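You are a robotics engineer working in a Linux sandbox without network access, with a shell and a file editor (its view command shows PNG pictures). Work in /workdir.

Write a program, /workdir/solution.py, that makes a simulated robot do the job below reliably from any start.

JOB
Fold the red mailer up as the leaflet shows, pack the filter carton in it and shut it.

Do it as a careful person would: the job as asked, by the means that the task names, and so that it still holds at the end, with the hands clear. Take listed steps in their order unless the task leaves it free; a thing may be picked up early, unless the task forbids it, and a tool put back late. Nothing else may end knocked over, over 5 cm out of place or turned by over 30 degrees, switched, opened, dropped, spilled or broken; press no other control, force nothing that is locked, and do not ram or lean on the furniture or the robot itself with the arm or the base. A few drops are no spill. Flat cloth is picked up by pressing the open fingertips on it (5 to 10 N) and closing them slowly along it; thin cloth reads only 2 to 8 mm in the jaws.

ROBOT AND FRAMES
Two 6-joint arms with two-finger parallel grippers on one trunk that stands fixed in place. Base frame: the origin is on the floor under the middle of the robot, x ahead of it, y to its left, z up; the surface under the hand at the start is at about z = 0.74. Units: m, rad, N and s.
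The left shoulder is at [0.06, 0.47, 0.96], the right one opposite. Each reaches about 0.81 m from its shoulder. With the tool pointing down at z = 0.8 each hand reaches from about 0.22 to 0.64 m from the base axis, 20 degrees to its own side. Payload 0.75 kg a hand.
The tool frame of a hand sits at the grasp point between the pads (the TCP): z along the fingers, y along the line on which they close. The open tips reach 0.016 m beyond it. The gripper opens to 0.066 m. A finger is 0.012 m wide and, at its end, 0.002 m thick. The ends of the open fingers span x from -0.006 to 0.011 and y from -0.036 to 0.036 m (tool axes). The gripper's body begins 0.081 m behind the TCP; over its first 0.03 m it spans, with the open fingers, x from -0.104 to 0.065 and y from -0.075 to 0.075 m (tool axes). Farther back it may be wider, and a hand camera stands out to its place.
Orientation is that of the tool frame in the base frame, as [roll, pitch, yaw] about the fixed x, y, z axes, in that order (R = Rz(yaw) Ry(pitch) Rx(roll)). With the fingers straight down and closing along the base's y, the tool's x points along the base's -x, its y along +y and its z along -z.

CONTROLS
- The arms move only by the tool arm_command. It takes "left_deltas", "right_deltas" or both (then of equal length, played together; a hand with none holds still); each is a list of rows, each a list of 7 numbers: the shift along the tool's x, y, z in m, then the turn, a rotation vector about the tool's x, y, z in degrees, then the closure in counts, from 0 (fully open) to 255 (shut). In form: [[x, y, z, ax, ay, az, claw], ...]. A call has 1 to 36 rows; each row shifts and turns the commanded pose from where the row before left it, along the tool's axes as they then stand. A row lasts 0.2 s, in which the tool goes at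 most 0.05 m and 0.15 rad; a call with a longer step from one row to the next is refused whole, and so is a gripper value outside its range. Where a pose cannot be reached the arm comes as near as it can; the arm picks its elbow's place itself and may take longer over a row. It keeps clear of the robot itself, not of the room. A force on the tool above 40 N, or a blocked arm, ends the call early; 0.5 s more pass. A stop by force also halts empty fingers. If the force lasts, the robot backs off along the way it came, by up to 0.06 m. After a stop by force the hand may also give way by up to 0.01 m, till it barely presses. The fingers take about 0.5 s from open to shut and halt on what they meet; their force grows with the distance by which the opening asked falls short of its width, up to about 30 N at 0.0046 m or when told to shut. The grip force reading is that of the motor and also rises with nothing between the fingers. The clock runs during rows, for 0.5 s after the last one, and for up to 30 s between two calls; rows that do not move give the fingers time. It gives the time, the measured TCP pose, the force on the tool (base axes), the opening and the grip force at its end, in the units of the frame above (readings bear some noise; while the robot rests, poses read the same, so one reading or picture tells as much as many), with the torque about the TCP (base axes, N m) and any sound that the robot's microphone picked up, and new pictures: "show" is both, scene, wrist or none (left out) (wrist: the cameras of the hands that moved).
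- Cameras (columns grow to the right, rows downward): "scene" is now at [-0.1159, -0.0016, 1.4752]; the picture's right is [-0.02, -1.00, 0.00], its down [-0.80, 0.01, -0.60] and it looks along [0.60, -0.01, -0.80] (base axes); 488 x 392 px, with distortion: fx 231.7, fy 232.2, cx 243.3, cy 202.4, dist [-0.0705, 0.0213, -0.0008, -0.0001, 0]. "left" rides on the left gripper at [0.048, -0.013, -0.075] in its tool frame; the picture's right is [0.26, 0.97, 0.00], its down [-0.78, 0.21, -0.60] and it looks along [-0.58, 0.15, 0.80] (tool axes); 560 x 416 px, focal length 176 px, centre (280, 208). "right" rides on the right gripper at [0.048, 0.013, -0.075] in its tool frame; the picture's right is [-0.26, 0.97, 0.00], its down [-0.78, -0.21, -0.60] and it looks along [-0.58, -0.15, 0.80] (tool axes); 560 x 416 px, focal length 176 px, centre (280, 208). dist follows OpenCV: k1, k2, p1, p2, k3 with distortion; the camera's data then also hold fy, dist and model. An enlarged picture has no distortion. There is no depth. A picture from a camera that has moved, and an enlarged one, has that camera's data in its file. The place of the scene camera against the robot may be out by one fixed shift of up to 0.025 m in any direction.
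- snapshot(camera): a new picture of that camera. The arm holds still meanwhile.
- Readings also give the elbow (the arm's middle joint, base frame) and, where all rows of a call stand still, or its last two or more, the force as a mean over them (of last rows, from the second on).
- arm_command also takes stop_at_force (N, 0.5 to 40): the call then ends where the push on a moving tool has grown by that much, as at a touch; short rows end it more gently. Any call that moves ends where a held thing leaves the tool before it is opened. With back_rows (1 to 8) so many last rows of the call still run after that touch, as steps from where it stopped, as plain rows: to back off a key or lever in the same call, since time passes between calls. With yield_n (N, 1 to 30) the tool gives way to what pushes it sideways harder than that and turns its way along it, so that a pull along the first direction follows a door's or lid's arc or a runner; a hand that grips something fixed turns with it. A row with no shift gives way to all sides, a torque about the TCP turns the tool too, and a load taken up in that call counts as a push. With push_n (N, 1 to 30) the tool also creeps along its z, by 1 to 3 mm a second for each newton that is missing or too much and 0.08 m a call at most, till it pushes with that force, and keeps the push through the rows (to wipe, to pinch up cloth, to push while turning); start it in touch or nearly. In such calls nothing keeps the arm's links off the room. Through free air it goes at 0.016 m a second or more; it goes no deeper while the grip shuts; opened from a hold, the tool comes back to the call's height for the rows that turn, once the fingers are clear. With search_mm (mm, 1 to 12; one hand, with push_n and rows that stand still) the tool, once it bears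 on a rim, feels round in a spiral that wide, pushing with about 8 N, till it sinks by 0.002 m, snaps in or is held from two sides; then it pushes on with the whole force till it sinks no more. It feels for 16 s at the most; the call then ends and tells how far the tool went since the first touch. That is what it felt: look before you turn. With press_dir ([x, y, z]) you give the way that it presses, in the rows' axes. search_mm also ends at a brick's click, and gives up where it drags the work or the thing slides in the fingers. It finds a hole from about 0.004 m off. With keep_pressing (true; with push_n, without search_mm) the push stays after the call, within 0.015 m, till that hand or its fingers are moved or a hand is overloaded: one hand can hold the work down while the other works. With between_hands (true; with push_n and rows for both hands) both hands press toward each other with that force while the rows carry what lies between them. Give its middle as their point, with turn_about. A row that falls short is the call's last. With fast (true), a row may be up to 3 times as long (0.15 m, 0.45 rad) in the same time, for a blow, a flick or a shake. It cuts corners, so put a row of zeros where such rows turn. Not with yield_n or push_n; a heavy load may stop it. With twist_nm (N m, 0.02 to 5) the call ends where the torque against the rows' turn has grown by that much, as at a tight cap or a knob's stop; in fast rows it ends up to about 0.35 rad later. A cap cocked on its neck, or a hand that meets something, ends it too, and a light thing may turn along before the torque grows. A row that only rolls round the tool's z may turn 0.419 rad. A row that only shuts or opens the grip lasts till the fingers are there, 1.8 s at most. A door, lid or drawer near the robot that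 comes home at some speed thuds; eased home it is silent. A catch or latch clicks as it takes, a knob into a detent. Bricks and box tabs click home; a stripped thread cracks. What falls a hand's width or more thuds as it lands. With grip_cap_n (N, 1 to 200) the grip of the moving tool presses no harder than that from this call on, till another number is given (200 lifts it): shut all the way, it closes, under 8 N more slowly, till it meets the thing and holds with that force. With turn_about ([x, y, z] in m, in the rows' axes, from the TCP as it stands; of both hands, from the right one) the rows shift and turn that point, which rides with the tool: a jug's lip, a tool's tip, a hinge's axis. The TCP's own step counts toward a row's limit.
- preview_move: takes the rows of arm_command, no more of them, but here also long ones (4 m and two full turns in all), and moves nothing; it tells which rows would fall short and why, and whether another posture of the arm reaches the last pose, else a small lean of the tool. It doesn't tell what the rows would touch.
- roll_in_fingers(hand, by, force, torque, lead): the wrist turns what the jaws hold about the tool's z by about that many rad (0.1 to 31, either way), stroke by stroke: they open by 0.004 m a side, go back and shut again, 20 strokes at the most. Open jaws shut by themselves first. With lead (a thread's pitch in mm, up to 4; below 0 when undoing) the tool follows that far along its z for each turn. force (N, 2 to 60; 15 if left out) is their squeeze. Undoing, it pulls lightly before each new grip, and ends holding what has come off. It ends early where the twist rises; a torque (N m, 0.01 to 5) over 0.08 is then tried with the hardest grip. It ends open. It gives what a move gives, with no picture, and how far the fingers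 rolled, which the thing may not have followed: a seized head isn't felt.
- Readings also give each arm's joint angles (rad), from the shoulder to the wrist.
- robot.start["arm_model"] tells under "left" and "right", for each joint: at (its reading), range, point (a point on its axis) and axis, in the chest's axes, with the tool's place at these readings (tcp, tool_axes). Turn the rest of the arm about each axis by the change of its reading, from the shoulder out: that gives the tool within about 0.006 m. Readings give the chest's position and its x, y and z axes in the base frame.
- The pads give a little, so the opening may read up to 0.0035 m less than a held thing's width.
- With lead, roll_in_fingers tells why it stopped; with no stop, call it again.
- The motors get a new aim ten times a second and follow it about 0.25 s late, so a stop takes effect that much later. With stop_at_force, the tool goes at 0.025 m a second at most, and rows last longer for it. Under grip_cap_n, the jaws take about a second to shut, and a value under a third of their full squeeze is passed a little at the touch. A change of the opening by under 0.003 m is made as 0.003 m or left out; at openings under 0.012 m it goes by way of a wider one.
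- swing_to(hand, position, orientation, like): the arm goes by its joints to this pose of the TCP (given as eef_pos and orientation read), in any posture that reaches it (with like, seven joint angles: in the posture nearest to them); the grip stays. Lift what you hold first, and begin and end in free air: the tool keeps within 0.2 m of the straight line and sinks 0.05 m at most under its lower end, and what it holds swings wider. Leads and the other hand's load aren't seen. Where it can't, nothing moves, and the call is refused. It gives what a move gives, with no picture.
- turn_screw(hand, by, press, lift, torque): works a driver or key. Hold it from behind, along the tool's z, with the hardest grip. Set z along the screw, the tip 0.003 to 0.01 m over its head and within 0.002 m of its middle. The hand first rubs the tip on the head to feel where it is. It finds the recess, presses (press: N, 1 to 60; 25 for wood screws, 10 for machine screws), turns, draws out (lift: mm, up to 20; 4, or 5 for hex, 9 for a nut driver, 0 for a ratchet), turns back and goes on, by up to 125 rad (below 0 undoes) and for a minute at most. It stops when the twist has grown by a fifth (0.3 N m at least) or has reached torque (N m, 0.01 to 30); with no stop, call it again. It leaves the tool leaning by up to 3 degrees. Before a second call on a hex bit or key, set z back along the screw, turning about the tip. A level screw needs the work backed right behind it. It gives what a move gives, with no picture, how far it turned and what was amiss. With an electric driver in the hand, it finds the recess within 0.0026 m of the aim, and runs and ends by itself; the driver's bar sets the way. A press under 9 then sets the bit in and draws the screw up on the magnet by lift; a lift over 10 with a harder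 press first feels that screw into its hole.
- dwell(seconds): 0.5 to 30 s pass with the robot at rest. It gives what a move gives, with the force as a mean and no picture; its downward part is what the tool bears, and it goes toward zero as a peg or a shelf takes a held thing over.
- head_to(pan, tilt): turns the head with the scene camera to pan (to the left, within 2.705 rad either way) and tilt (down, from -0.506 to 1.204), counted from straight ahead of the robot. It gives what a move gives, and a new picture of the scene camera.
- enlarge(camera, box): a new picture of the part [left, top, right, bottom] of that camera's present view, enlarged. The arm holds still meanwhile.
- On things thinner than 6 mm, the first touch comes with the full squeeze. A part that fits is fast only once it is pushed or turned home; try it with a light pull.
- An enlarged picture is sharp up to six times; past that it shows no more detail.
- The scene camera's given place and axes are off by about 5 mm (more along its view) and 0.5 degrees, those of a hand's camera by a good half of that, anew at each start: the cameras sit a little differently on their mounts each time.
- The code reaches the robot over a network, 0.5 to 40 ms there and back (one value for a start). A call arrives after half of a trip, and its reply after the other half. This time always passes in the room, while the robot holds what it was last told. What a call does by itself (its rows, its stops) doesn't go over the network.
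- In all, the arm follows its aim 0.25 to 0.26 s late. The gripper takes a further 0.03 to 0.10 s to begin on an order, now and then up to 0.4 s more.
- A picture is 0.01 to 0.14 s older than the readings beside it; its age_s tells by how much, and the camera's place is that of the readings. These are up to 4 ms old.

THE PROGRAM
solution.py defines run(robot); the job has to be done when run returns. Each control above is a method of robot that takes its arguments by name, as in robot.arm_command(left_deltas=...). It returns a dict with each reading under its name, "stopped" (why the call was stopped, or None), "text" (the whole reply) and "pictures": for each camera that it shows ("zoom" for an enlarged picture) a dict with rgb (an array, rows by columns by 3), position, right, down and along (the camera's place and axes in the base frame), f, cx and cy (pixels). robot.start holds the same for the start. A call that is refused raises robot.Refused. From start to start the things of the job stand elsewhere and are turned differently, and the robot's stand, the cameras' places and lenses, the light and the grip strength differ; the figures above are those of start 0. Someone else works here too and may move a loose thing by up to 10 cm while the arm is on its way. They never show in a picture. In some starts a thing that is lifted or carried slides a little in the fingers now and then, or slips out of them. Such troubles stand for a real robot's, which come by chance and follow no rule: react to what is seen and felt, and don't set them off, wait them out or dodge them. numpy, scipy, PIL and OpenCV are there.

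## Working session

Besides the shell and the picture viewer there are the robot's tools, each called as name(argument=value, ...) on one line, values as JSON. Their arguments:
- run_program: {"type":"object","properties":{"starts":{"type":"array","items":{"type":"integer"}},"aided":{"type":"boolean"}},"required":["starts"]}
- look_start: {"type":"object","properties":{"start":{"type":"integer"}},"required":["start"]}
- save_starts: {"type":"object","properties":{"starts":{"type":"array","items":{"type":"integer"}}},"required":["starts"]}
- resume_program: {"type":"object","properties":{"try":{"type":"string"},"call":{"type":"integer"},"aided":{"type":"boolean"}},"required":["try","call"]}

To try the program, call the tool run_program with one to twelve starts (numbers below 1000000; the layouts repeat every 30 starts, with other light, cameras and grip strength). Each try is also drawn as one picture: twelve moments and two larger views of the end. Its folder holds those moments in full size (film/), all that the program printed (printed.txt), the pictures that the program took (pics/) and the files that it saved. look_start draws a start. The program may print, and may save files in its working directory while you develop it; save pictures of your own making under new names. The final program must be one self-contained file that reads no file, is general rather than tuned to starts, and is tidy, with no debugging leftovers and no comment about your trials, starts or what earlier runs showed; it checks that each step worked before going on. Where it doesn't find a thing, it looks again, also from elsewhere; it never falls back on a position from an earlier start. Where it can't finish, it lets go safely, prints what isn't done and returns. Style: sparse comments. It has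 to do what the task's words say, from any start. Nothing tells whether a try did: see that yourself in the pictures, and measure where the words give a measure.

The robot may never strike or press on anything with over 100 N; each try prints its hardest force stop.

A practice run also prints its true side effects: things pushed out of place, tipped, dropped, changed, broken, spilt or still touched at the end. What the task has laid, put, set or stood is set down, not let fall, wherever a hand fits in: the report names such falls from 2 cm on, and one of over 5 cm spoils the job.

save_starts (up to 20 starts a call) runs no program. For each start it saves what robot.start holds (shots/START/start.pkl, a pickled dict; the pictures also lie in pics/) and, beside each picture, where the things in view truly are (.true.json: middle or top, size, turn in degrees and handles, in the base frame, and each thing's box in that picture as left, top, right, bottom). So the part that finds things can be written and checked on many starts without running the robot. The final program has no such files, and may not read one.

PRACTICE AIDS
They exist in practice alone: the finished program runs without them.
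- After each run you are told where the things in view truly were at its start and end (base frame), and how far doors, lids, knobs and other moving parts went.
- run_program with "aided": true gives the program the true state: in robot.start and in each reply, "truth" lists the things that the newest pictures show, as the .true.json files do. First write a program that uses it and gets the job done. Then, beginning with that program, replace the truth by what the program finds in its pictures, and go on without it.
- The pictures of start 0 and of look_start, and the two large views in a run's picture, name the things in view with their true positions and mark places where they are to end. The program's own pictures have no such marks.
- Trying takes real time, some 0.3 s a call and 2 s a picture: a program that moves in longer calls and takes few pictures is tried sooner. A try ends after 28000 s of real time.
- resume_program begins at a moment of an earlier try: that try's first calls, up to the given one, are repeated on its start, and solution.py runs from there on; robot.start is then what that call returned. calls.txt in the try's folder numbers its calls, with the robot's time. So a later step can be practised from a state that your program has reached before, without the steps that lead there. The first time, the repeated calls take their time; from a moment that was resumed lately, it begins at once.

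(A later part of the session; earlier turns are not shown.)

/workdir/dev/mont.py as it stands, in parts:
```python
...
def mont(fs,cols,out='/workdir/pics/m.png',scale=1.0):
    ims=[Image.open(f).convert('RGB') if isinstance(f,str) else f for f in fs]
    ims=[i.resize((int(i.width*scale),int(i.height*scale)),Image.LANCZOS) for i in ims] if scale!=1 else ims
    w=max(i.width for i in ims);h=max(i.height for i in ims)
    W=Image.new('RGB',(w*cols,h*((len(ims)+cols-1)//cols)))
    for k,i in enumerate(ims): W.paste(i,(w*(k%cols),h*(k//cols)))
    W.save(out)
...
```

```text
truly, at the end (base frame, m): red mailer middle [0.386, -0.005, 0.741], turned -90.0 degrees; red mailer inside top [0.39, -0.005, 0.743], turned -90.0 degrees; red mailer left wall top middle [0.386, 0.081, 0.795], turned to 83.2 degrees (shut 90.0, open 0.0); red mailer right wall top middle [0.387, -0.09, 0.795], turned to 82.9 degrees (shut 90.0, open 0.0); red mailer left front ear middle [0.356, 0.08, 0.767], turned to 89.4 degrees (shut 90.0, open 0.0); red mailer left outer wall middle [0.386, 0.084, 0.768], turned to 89.5 degrees (shut 90.0, open 0.0); red mailer right front ear middle [0.357, -0.09, 0.767], turned to 89.4 degrees (shut 90.0, open 0.0); red mailer left inner wall middle [0.386, 0.077, 0.77], turned to 95.9 degrees (shut 90.0, open 0.0); red mailer left lid wing middle [0.387, 0.073, 0.773], turned to 88.8 degrees (shut 90.0, open 0.0); red mailer right outer wall middle [0.387, -0.093, 0.768], turned to 89.5 degrees (shut 90.0, open 0.0); red mailer right inner wall middle [0.387, -0.086, 0.77], turned to 96.2 degrees (shut 90.0, open 0.0); red mailer right lid wing middle [0.387, -0.082, 0.773], turned to 90.1 degrees (shut 90.0, open 0.0); red mailer left back ear middle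 [0.415, 0.081, 0.766], turned to 89.4 degrees (shut 90.0, open 0.0); hair towel middle [0.326, 0.526, 0.763], its own corners [[0.306, 0.517, 0.745], [0.432, 0.429, 0.748], [0.417, 0.61, 0.745], [0.215, 0.662, 0.745]], 33% lying open; red mailer right back ear middle [0.415, -0.09, 0.766], turned to 89.4 degrees (shut 90.0, open 0.0); red mailer lid middle [0.387, -0.005, 0.792], turned to 91.5 degrees (shut 90.0, open 0.0)
truly, parts that move: red mailer left back ear turns from 90 (shut) to 0 (open) degrees: 0 at the start, -16.1 to 147.4 on the way, 89.4 at the end; red mailer left outer wall turns from 90 (shut) to 0 (open) degrees: -0 at the start, -0 to 90.3 on the way, 89.5 at the end; red mailer left lid wing turns from 90 (shut) to 0 (open) degrees: 0 at the start, 0 to 148 on the way, 88.8 at the end; red mailer left wall top turns from 90 (shut) to 0 (open) degrees: -0 at the start, -0.1 to 94.7 on the way, 83.2 at the end; red mailer left inner wall turns from 90 (shut) to 0 (open) degrees: -0 at the start, -0 to 106.9 on the way, 95.9 at the end; red mailer back wall turns from 90 (shut) to 0 (open) degrees: -0 at the start, -0.1 to 143.6 on the way, 91.2 at the end; red mailer lid turns from 90 (shut) to 0 (open) degrees: -0 at the start, -5.3 to 91.5 on the way, 91.5 at the end; red mailer left front ear turns from 90 (shut) to 0 (open) degrees: -0 at the start, -12.9 to 148 on the way, 89.4 at the end
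Broke off trying to set the carton aside: stopped in row 6 (right hand): the held thing left the tool; the commanded pose is now the measured one
The mailer is folded, packed and shut.

start 167: the program ran to its end; ended at 956 s after 387 calls; force stops 0; side effects: none; picture: runs/086_start167/film.png
truly, at the start (base frame, m): red mailer middle [0.332, -0.039, 0.741], turned -86.0 degrees; filter carton middle [0.472, -0.243, 0.754], turned 105.0 degrees; red mailer inside top [0.336, -0.039, 0.743], turned -86.0 degrees; red mailer right inner wall middle [0.343, -0.213, 0.741], turned to -0.0 degrees (shut 90.0, open 0.0); red mailer right wall top middle [0.341, -0.184, 0.741], turned to -0.0 degrees (shut 90.0, open 0.0); red mailer right outer wall middle [0.339, -0.154, 0.741], turned to -0.0 degrees (shut 90.0, open 0.0); red mailer right back ear middle [0.415, -0.141, 0.741], turned to 0.0 degrees (shut 90.0, open 0.0); red mailer right front ear middle [0.262, -0.151, 0.741], turned to -0.0 degrees (shut 90.0, open 0.0); red mailer right lid wing middle [0.493, -0.125, 0.741], turned to 0.0 degrees (shut 90.0, open 0.0); red mailer left front ear middle [0.249, 0.063, 0.741], turned to -0.0 degrees (shut 90.0, open 0.0); red mailer left outer wall middle [0.325, 0.076, 0.741], turned to -0.0 degrees (shut 90.0, open 0.0); red mailer left wall top middle [0.323, 0.105, 0.741], turned to -0.0 degrees (shut 90.0, open 0.0); red mailer front wall middle [0.255, -0.044, 0.741], turned to 0.0 degrees (shut 90.0, open 0.0); red mailer left inner wall middle [0.321, 0.134, 0.741], turned to -0.0 degrees (shut 90.0, open 0.0); red mailer back wall middle [0.41, -0.034, 0.741], turned to -0.0 degrees (shut 90.0, open 0.0); red mailer left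 back ear middle [0.402, 0.073, 0.741], turned to 0.0 degrees (shut 90.0, open 0.0)
truly, at the end (base frame, m): red mailer middle [0.39, 0.01, 0.741], turned -93.0 degrees; filter carton middle [0.398, 0.009, 0.757], turned 176.0 degrees; red mailer inside top [0.394, 0.009, 0.743], turned -93.0 degrees; red mailer left wall top middle [0.395, 0.095, 0.795], turned to 84.3 degrees (shut 90.0, open 0.0); red mailer left front ear middle [0.366, 0.096, 0.767], turned to 89.4 degrees (shut 90.0, open 0.0); red mailer right wall top middle [0.385, -0.075, 0.795], turned to 83.2 degrees (shut 90.0, open 0.0); red mailer left outer wall middle [0.395, 0.098, 0.768], turned to 89.5 degrees (shut 90.0, open 0.0); red mailer left inner wall middle [0.395, 0.091, 0.769], turned to 94.9 degrees (shut 90.0, open 0.0); red mailer left lid wing middle [0.395, 0.087, 0.773], turned to 88.8 degrees (shut 90.0, open 0.0); red mailer right front ear middle [0.356, -0.074, 0.767], turned to 89.4 degrees (shut 90.0, open 0.0); red mailer right outer wall middle [0.385, -0.079, 0.768], turned to 89.5 degrees (shut 90.0, open 0.0); red mailer left back ear middle [0.424, 0.093, 0.766], turned to 89.4 degrees (shut 90.0, open 0.0); red mailer right inner wall middle [0.385, -0.072, 0.77], turned to 96.0 degrees (shut 90.0, open 0.0); red mailer right lid wing middle [0.386, -0.067, 0.773], turned to 89.9 degrees (shut 90.0, open 0.0); hair towel middle [0.376, 0.526, 0.763], its own corners [[0.356, 0.517, 0.745], [0.482, 0.429, 0.748], [0.467, 0.61, 0.745], [0.265, 0.662, 0.745]], 33% lying open; red mailer right back ear middle [0.414, -0.077, 0.766], turned to 89.4 degrees (shut 90.0, open 0.0)
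truly, parts that move: red mailer right inner wall turns from 90 (shut) to 0 (open) degrees: -0 at the start, -0 to 105.8 on the way, 96 at the end; red mailer right wall top turns from 90 (shut) to 0 (open) degrees: -0 at the start, -0 to 93.9 on the way, 83.2 at the end; red mailer right outer wall turns from 90 (shut) to 0 (open) degrees: -0 at the start, -0.1 to 90.4 on the way, 89.5 at the end; red mailer right back ear turns from 90 (shut) to 0 (open) degrees: 0 at the start, -17.5 to 142.2 on the way, 89.4 at the end; red mailer right front ear turns from 90 (shut) to 0 (open) degrees: -0 at the start, -14.8 to 143.1 on the way, 89.4 at the end; red mailer right lid wing turns from 90 (shut) to 0 (open) degrees: 0 at the start, -1.6 to 150.7 on the way, 89.9 at the end; red mailer left front ear turns from 90 (shut) to 0 (open) degrees: -0 at the start, -14.8 to 146.7 on the way, 89.4 at the end; red mailer left outer wall turns from 90 (shut) to 0 (open) degrees: -0 at the start, -0 to 90.3 on the way, 89.5 at the end
The mailer is folded, packed and shut.
```

```bash
cd /workdir && cat dev/ends.py && python3 dev/ends.py 086 -1; ls runs/086_start166 runs/086_start166/pics | head -100; cat runs/086_start166/printed.txt; cat runs/086_start163/printed.txt
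```

```text
import sys,glob,os
from PIL import Image,ImageDraw
sys.path.insert(0,'/workdir/dev'); from mont import mont
run=sys.argv[1]; idx=int(sys.argv[2]) if len(sys.argv)>2 else -1; ims=[]
for d in sorted(glob.glob(f'/workdir/runs/{run}_start*')):
    f=sorted(glob.glob(d+'/pics/*_zoom.png'))[idx]
    im=Image.open(f).convert('RGB'); w,h=im.size
    im=im.crop((w*.08,h*.1,w*.92,h*.95)).resize((360,292),Image.LANCZOS); ImageDraw.Draw(im).text((4,4),d.split('start')[-1],fill='white'); ims.append(im)
mont(ims,4,out=f'/workdir/pics/ends{idx}.png')
runs/086_start166:
calls.txt
film
film.png
pics
printed.txt
solution.py

runs/086_start166/pics:
000_left.json
000_left.png
000_right.json
000_right.png
000_scene.json
000_scene.png
003_scene.json
003_scene.png
004_zoom.json
004_zoom.png
005_zoom.json
005_zoom.png
006_left.json
006_left.png
007_left.json
007_left.png
009_left.json
009_left.png
010_left.json
010_left.png
011_left.json
011_left.png
013_left.json
013_left.png
014_left.json
014_left.png
016_left.json
016_left.png
017_left.json
017_left.png
020_zoom.json
020_zoom.png
021_right.json
021_right.png
023_right.json
023_right.png
024_right.json
024_right.png
026_right.json
026_right.png
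027_right.json
027_right.png
029_right.json
029_right.png
030_right.json
030_right.png
032_right.json
032_right.png
033_right.json
033_right.png
036_zoom.json
036_zoom.png
037_zoom.json
037_zoom.png
038_zoom.json
038_zoom.png
041_zoom.json
041_zoom.png
051_zoom.json
051_zoom.png
052_zoom.json
052_zoom.png
053_zoom.json
053_zoom.png
056_zoom.json
056_zoom.png
068_zoom.json
068_zoom.png
069_zoom.json
069_zoom.png
071_zoom.json
071_zoom.png
073_zoom.json
073_zoom.png
080_zoom.json
080_zoom.png
084_zoom.json
084_zoom.png
090_zoom.json
090_zoom.png
093_zoom.json
093_zoom.png
101_zoom.json
101_zoom.png
104_zoom.json
104_zoom.png
110_zoom.json
110_zoom.png
115_zoom.json
115_zoom.png
126_zoom.json
Broke off trying to set the carton aside: stopped in row 6 (right hand): the held thing left the tool; the commanded pose is now the measured one
The mailer is folded, packed and shut.
The mailer is folded, packed and shut.
```

View /workdir/runs/086_start166/film.png

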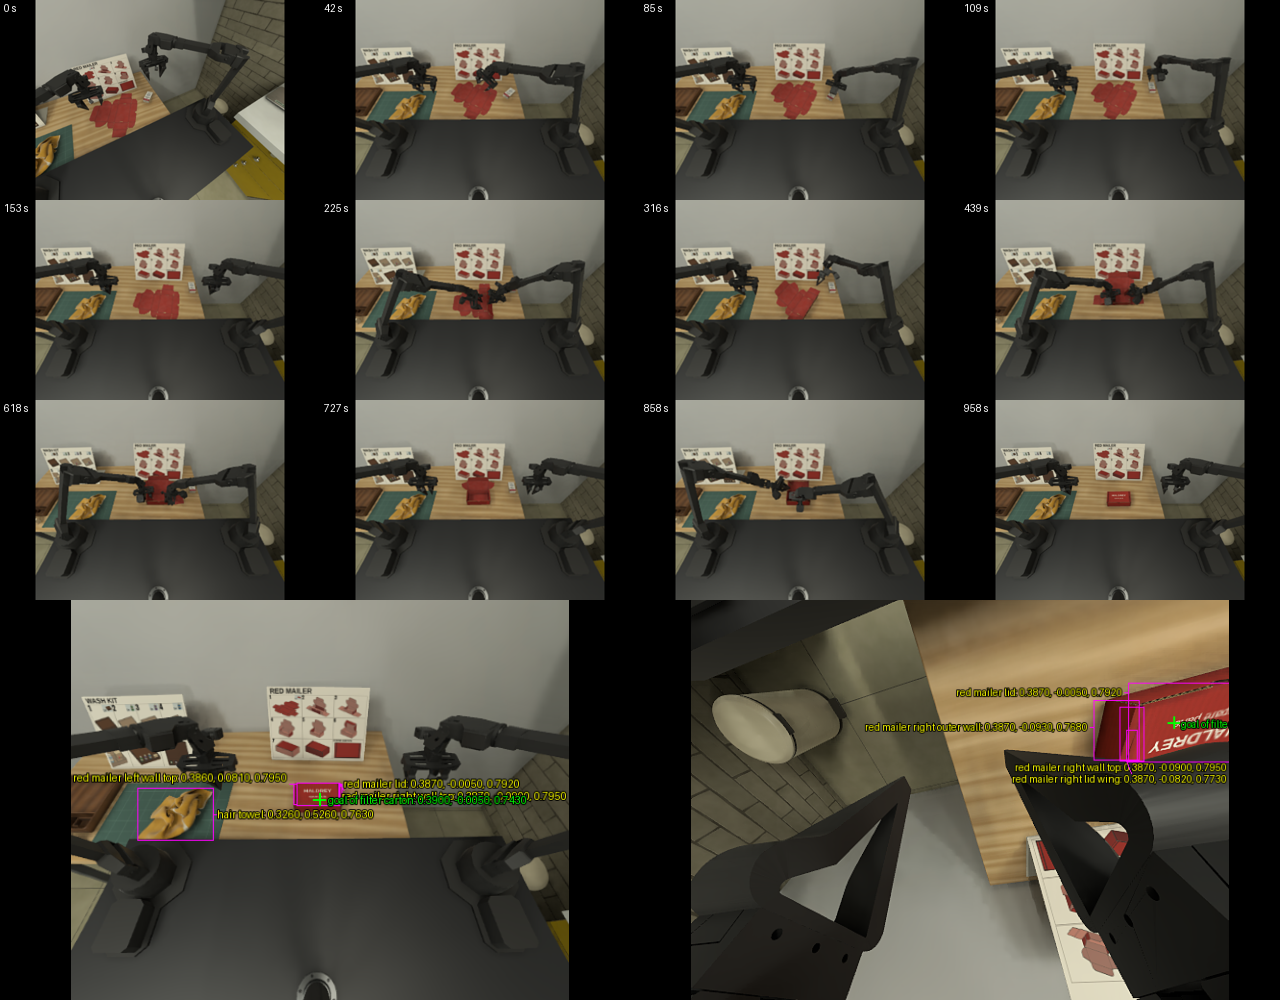

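```bash
cd /workdir && ls runs/086_start166/pics | grep png | tail -14; ls runs/086_start163/pics | grep png | tail -14; sed -n 36,72p runs/086_start166/calls.txt | cut -c1-200
```

```text
346_zoom.png
347_zoom.png
349_zoom.png
350_zoom.png
352_zoom.png
358_zoom.png
365_zoom.png
366_zoom.png
369_zoom.png
391_zoom.png
393_zoom.png
407_zoom.png
410_zoom.png
437_zoom.png
355_zoom.png
356_zoom.png
357_zoom.png
358_zoom.png
360_zoom.png
366_zoom.png
374_zoom.png
375_zoom.png
377_zoom.png
400_zoom.png
402_zoom.png
416_zoom.png
418_zoom.png
445_zoom.png
36 86.5 s arm_command
37 87.3 s arm_command
38 91.8 s arm_command
39 91.8 s enlarge
40 92.5 s enlarge
41 92.8 s enlarge
42 97.4 s arm_command
43 97.4 s enlarge
44 98.8 s arm_command
45 100.5 s arm_command
46 101.7 s arm_command
47 103.6 s arm_command
48 105.0 s arm_command
49 105.7 s arm_command
50 106.6 s arm_command
51 109.4 s arm_command
52 114.7 s arm_command
53 114.8 s enlarge
54 115.5 s enlarge
55 115.7 s enlarge
56 118.5 s arm_command
57 118.5 s enlarge
58 120.4 s arm_command
59 121.5 s arm_command
60 123.5 s arm_command
61 125.0 s arm_command
62 127.9 s arm_command
63 128.0 s enlarge
64 130.3 s arm_command
65 132.2 s arm_command
66 132.3 s enlarge
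67 134.1 s arm_command
68 135.2 s arm_command
69 137.2 s arm_command
70 138.8 s arm_command
71 138.8 s enlarge
72 142.1 s arm_command
```

View /workdir/pics/ends-1.png

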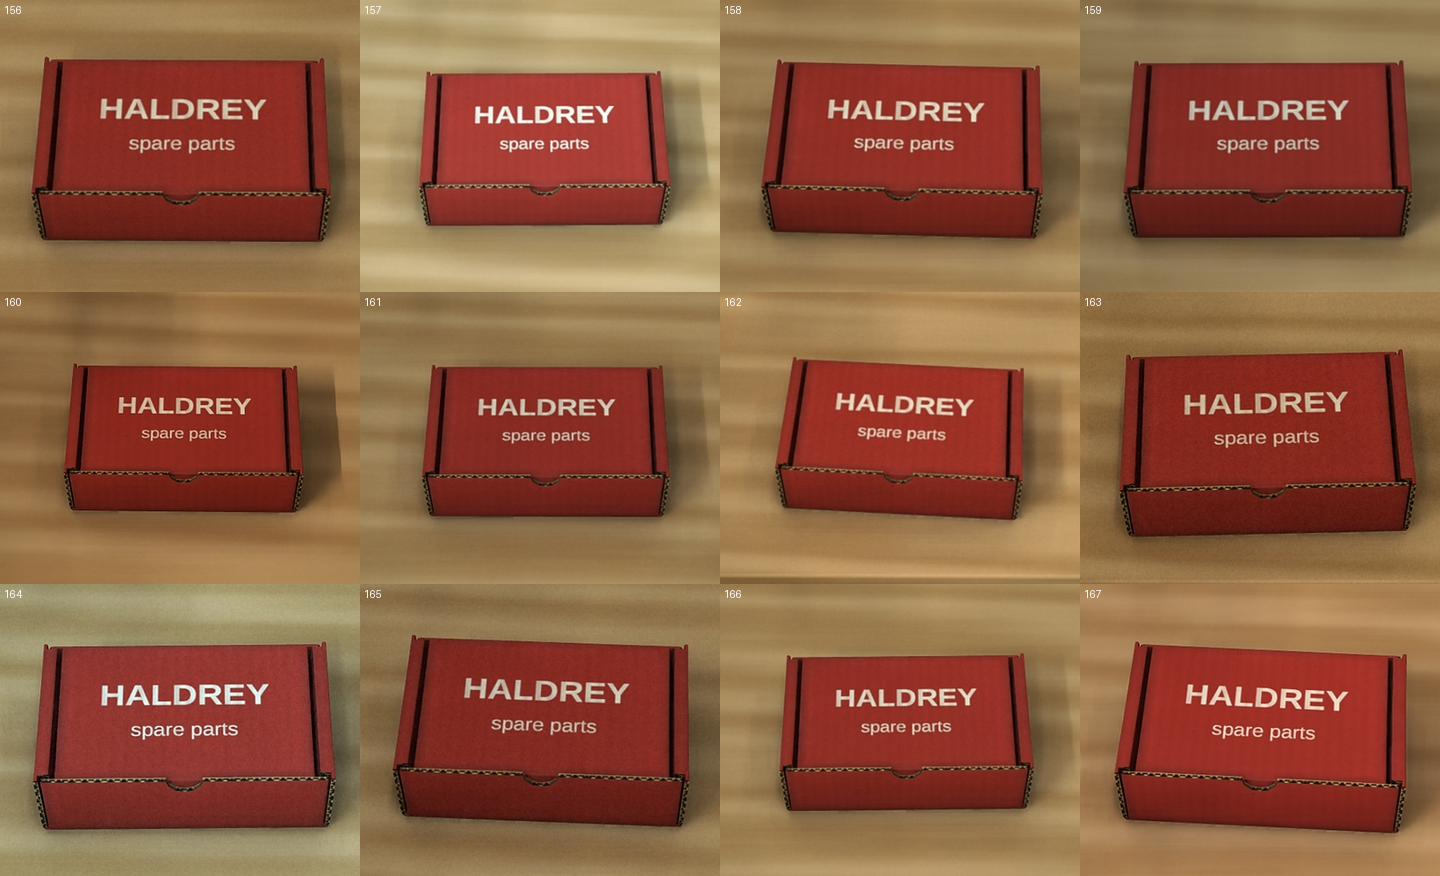

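```bash
cd /workdir && python3 dev/ends.py 086 -2 && python3 - <<'E'
import sys,glob
sys.path.insert(0,'dev'); from mont import mont
from PIL import Image,ImageDraw
ims=[]
for s,lo,hi in ((166,36,70),(157,34,72)):
    for f in sorted(glob.glob(f'runs/086_start{s}/pics/*_zoom.png')):
        n=int(f.split('/')[-1][:3])
        if lo<=n<=hi:
            im=Image.open(f).convert('RGB').resize((300,240)); ImageDraw.Draw(im).text((4,4),f'{s}/{n}',fill='white'); ims.append(im)
mont(ims,5,out='pics/slip086.png')
print(len(ims))
E
sed -n '/def set_carton_aside/,/^    def [a-z_]*(self)/p' solution.py | head -60; grep -n "def " solution.py | sed -n '/carton/p'
```

```text
22
    def set_carton_aside(self):
        if np.linalg.norm(self.body() - CARTON_PLACE.p, axis=1).min() < 75:
            self.bring(self.mailer.moved((TURNING_PLACE - self.mailer(BLANK_MIDDLE)) * (1, 1, 0)), 30)
            self.find_carton()
        if self.carton_far_out():
            return self.draw_carton_in()
        put = self.take_carton(CARTON_PLACE)
        self.move({self.right: [Way(put.moved(EZ * 15))]}, 120, free=True)
        self.carton = CARTON_PLACE
        self.put_carton(put, OPEN, 68)

    def pack(self, tilt=14.0):
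        """Puts the carton in, leaning the hand away from the upright lid."""
        arm = self.right
        if np.linalg.norm((self.body() - self.carton.p)[:, :2], axis=1).min() < 90:
            self.bring(on_table(390, 80, -90), 20)
            self.find_carton()
            return self.set_carton_aside()
        if self.carton_far_out():
            return self.draw_carton_in()
        edge = self.mailer @ Pose((0, -19, CARD), about(EX, tilt))
        put = self.take_carton(edge @ Pose((0, CARTON[0] / 2, 0), about(EZ, 90)))
        # High up, the hand keeps to the front, where it passes the tuck flap.
        over, entering = (put.moved(-put.R[:, 2] * back - self.direction(EY * ahead))
                          for back, ahead in ((80, 18), (48, 9)))
        beside = over.moved(self.direction(EX * 165))
        self.move({arm: [Way(Pose((*beside.p[:2], TABLE + 35), put.R)), Way(beside), Way(over)]}, 120, free=True)
        self.watch_mailer()
        self.check_hold()
        self.move({arm: [Way(entering)]}, 60, free=True)
        self.put_carton(put, 57, 30)
        self.move({arm: [Way(entering), Way(over), Way(over.moved(self.direction(vec(60, -5, 15))))]}, free=True)

    def lift_carton_off(self):
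549:    def carton_edges(self, uv, normals, reach):
781:def search_carton(view, around, reach, bottom=TABLE):
806:def fit_carton(view, pose):
1000:    def find_carton(self):
1014:    def watch_carton(self):
1020:    def carton_at_mailer(self):
1404:    def grip_carton(self, take):
1412:    def take_carton(self, target):
1435:    def carton_far_out(self):
1438:    def draw_carton_in(self):
1452:    def put_carton(self, put, gap, lift):
1461:    def carton_in_the_way(self):
1465:    def set_carton_aside(self):
1498:    def lift_carton_off(self):
1521:    def nudge_carton(self, side):
1530:    def hold_carton(self, side):
1570:    def leave_carton(self, side):
1712:    def pack_carton(self):
```

View /workdir/pics/ends-2.png

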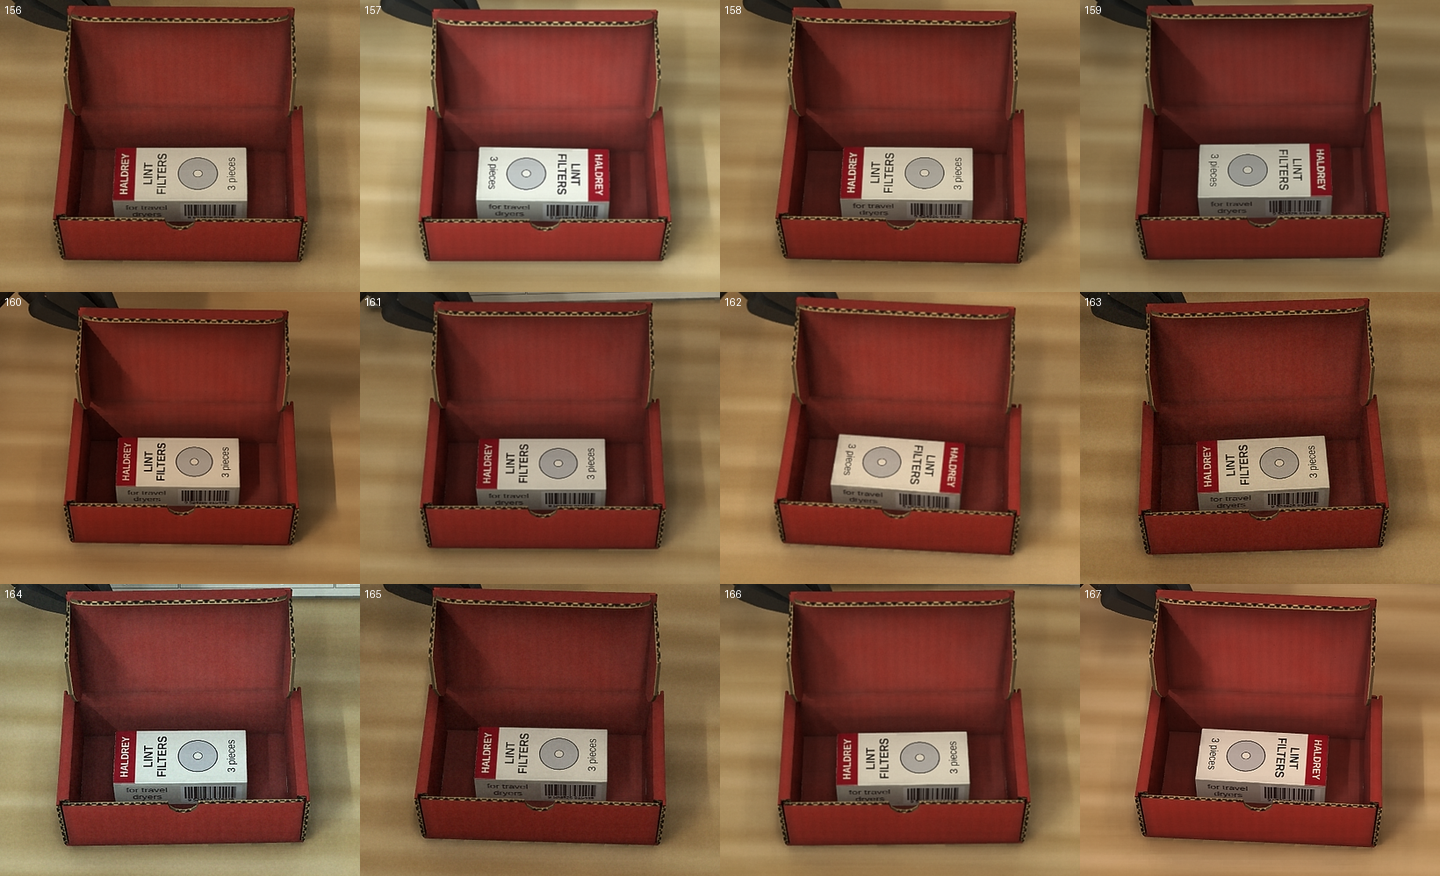

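View /workdir/pics/slip086.png

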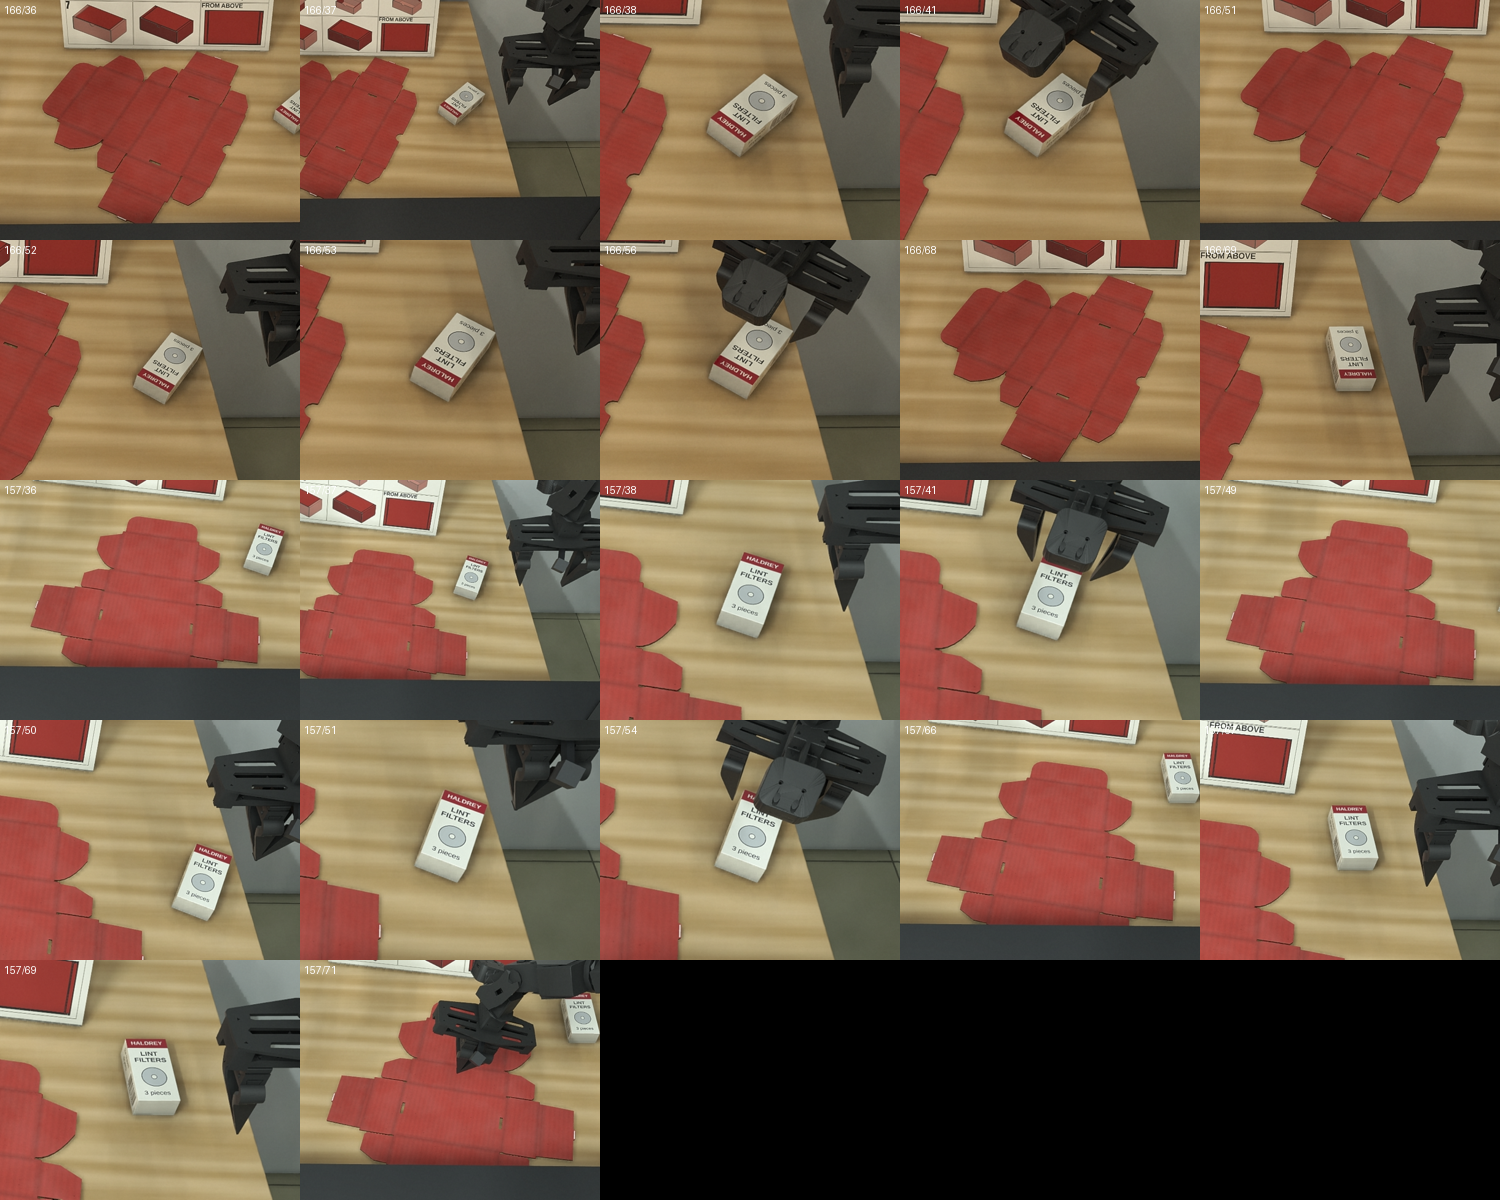

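```bash
cd /workdir && cmp solution.py runs/086_start167/solution.py && echo "identical to the tested file"; grep -nE "open\(|pickle|truth|imwrite|\.save\(|note\(|TODO|debug|start [0-9]|run [0-9]" solution.py; grep -nE "^(import|from) " solution.py; grep -nE "^\s*#|  # " solution.py; grep -n "print(" solution.py; python3 -m pyflakes solution.py 2>&1 | head
```

```text
identical to the tested file
7:import re
8:from collections import namedtuple
9:from functools import cached_property
10:from itertools import product
12:import cv2
13:import numpy as np
14:from scipy import ndimage
15:from scipy.optimize import least_squares
16:from scipy.spatial import cKDTree
17:from scipy.spatial.transform import Rotation
111:# ---------------------------------------------------------------- the arms
115:TIP = Pose((3.5, 0, 16))  # midway between the ends of the fingers
117:STIFFNESS = vec(150, 330, 280, 30, 90, 15)  # N m / rad
118:DROOP = np.radians([0, 0.2, 0.12, 0.6, 0.2, 1.4])  # per N m of gravity
119:PLAY = np.radians([0.19, 0.47, 0.43, 0.16, 0.24, 0.18])  # half the band in which friction holds a joint
132:# The hand's shape, counted from the fingertips.
138:# A point of a path: the pose of the fingertips, their opening and the force they exert.
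316:            # Joints that reverse first take up their play, while the hand stands still.
354:            # A flap that slides out between the fingers ends the call too, and that does no harm.
371:# ---------------------------------------------------------------- the mailer
373:CARD = 2.7  # thickness
377:# A panel as it lies in the flat blank: the point and the axis of its crease, and its corners.
378:# cuts lists the sides, by their first corner, that are the blank's outline, slits those cut within it.
489:# ---------------------------------------------------------------- pictures
555:        return fall * (outside > 0.7 * inside)  # a black finger in front of the card makes no edge
791:    doubt = np.maximum(around[0] + ticks[half:-half] - 590, 0) / 250  # far out, the leaflet is white and red too
822:# ---------------------------------------------------------------- finding things
835:        self.loose = list(CREASES)  # the creases that nothing holds yet
1030:# ---------------------------------------------------------------- hands at the mailer
1177:# ---------------------------------------------------------------- folding
1179:# Where the mailer has to lie for the hands to get at the front wall, at the back wall and at the rest.
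1342:        # The other hand tips the mailer, so that a finger fits under the flat wall.
1396:# ---------------------------------------------------------------- packing and shutting
1400:GRASP = vec(0, 0, 15)  # where the fingertips hold the carton
1428:        # The wrist rolls the way round that its range allows.
1487:        # High up, the hand keeps to the front, where it passes the tuck flap.
1629:# ---------------------------------------------------------------- the job
1643:                print(f"Broke off trying {what}: {stop}")
1761:        print("The mailer is folded, packed and shut.")
1763:        print(f"Gave up: {trouble}. Not done: {', '.join(name for name, _ in stages)}.")
python3.13: No module named pyflakes
```

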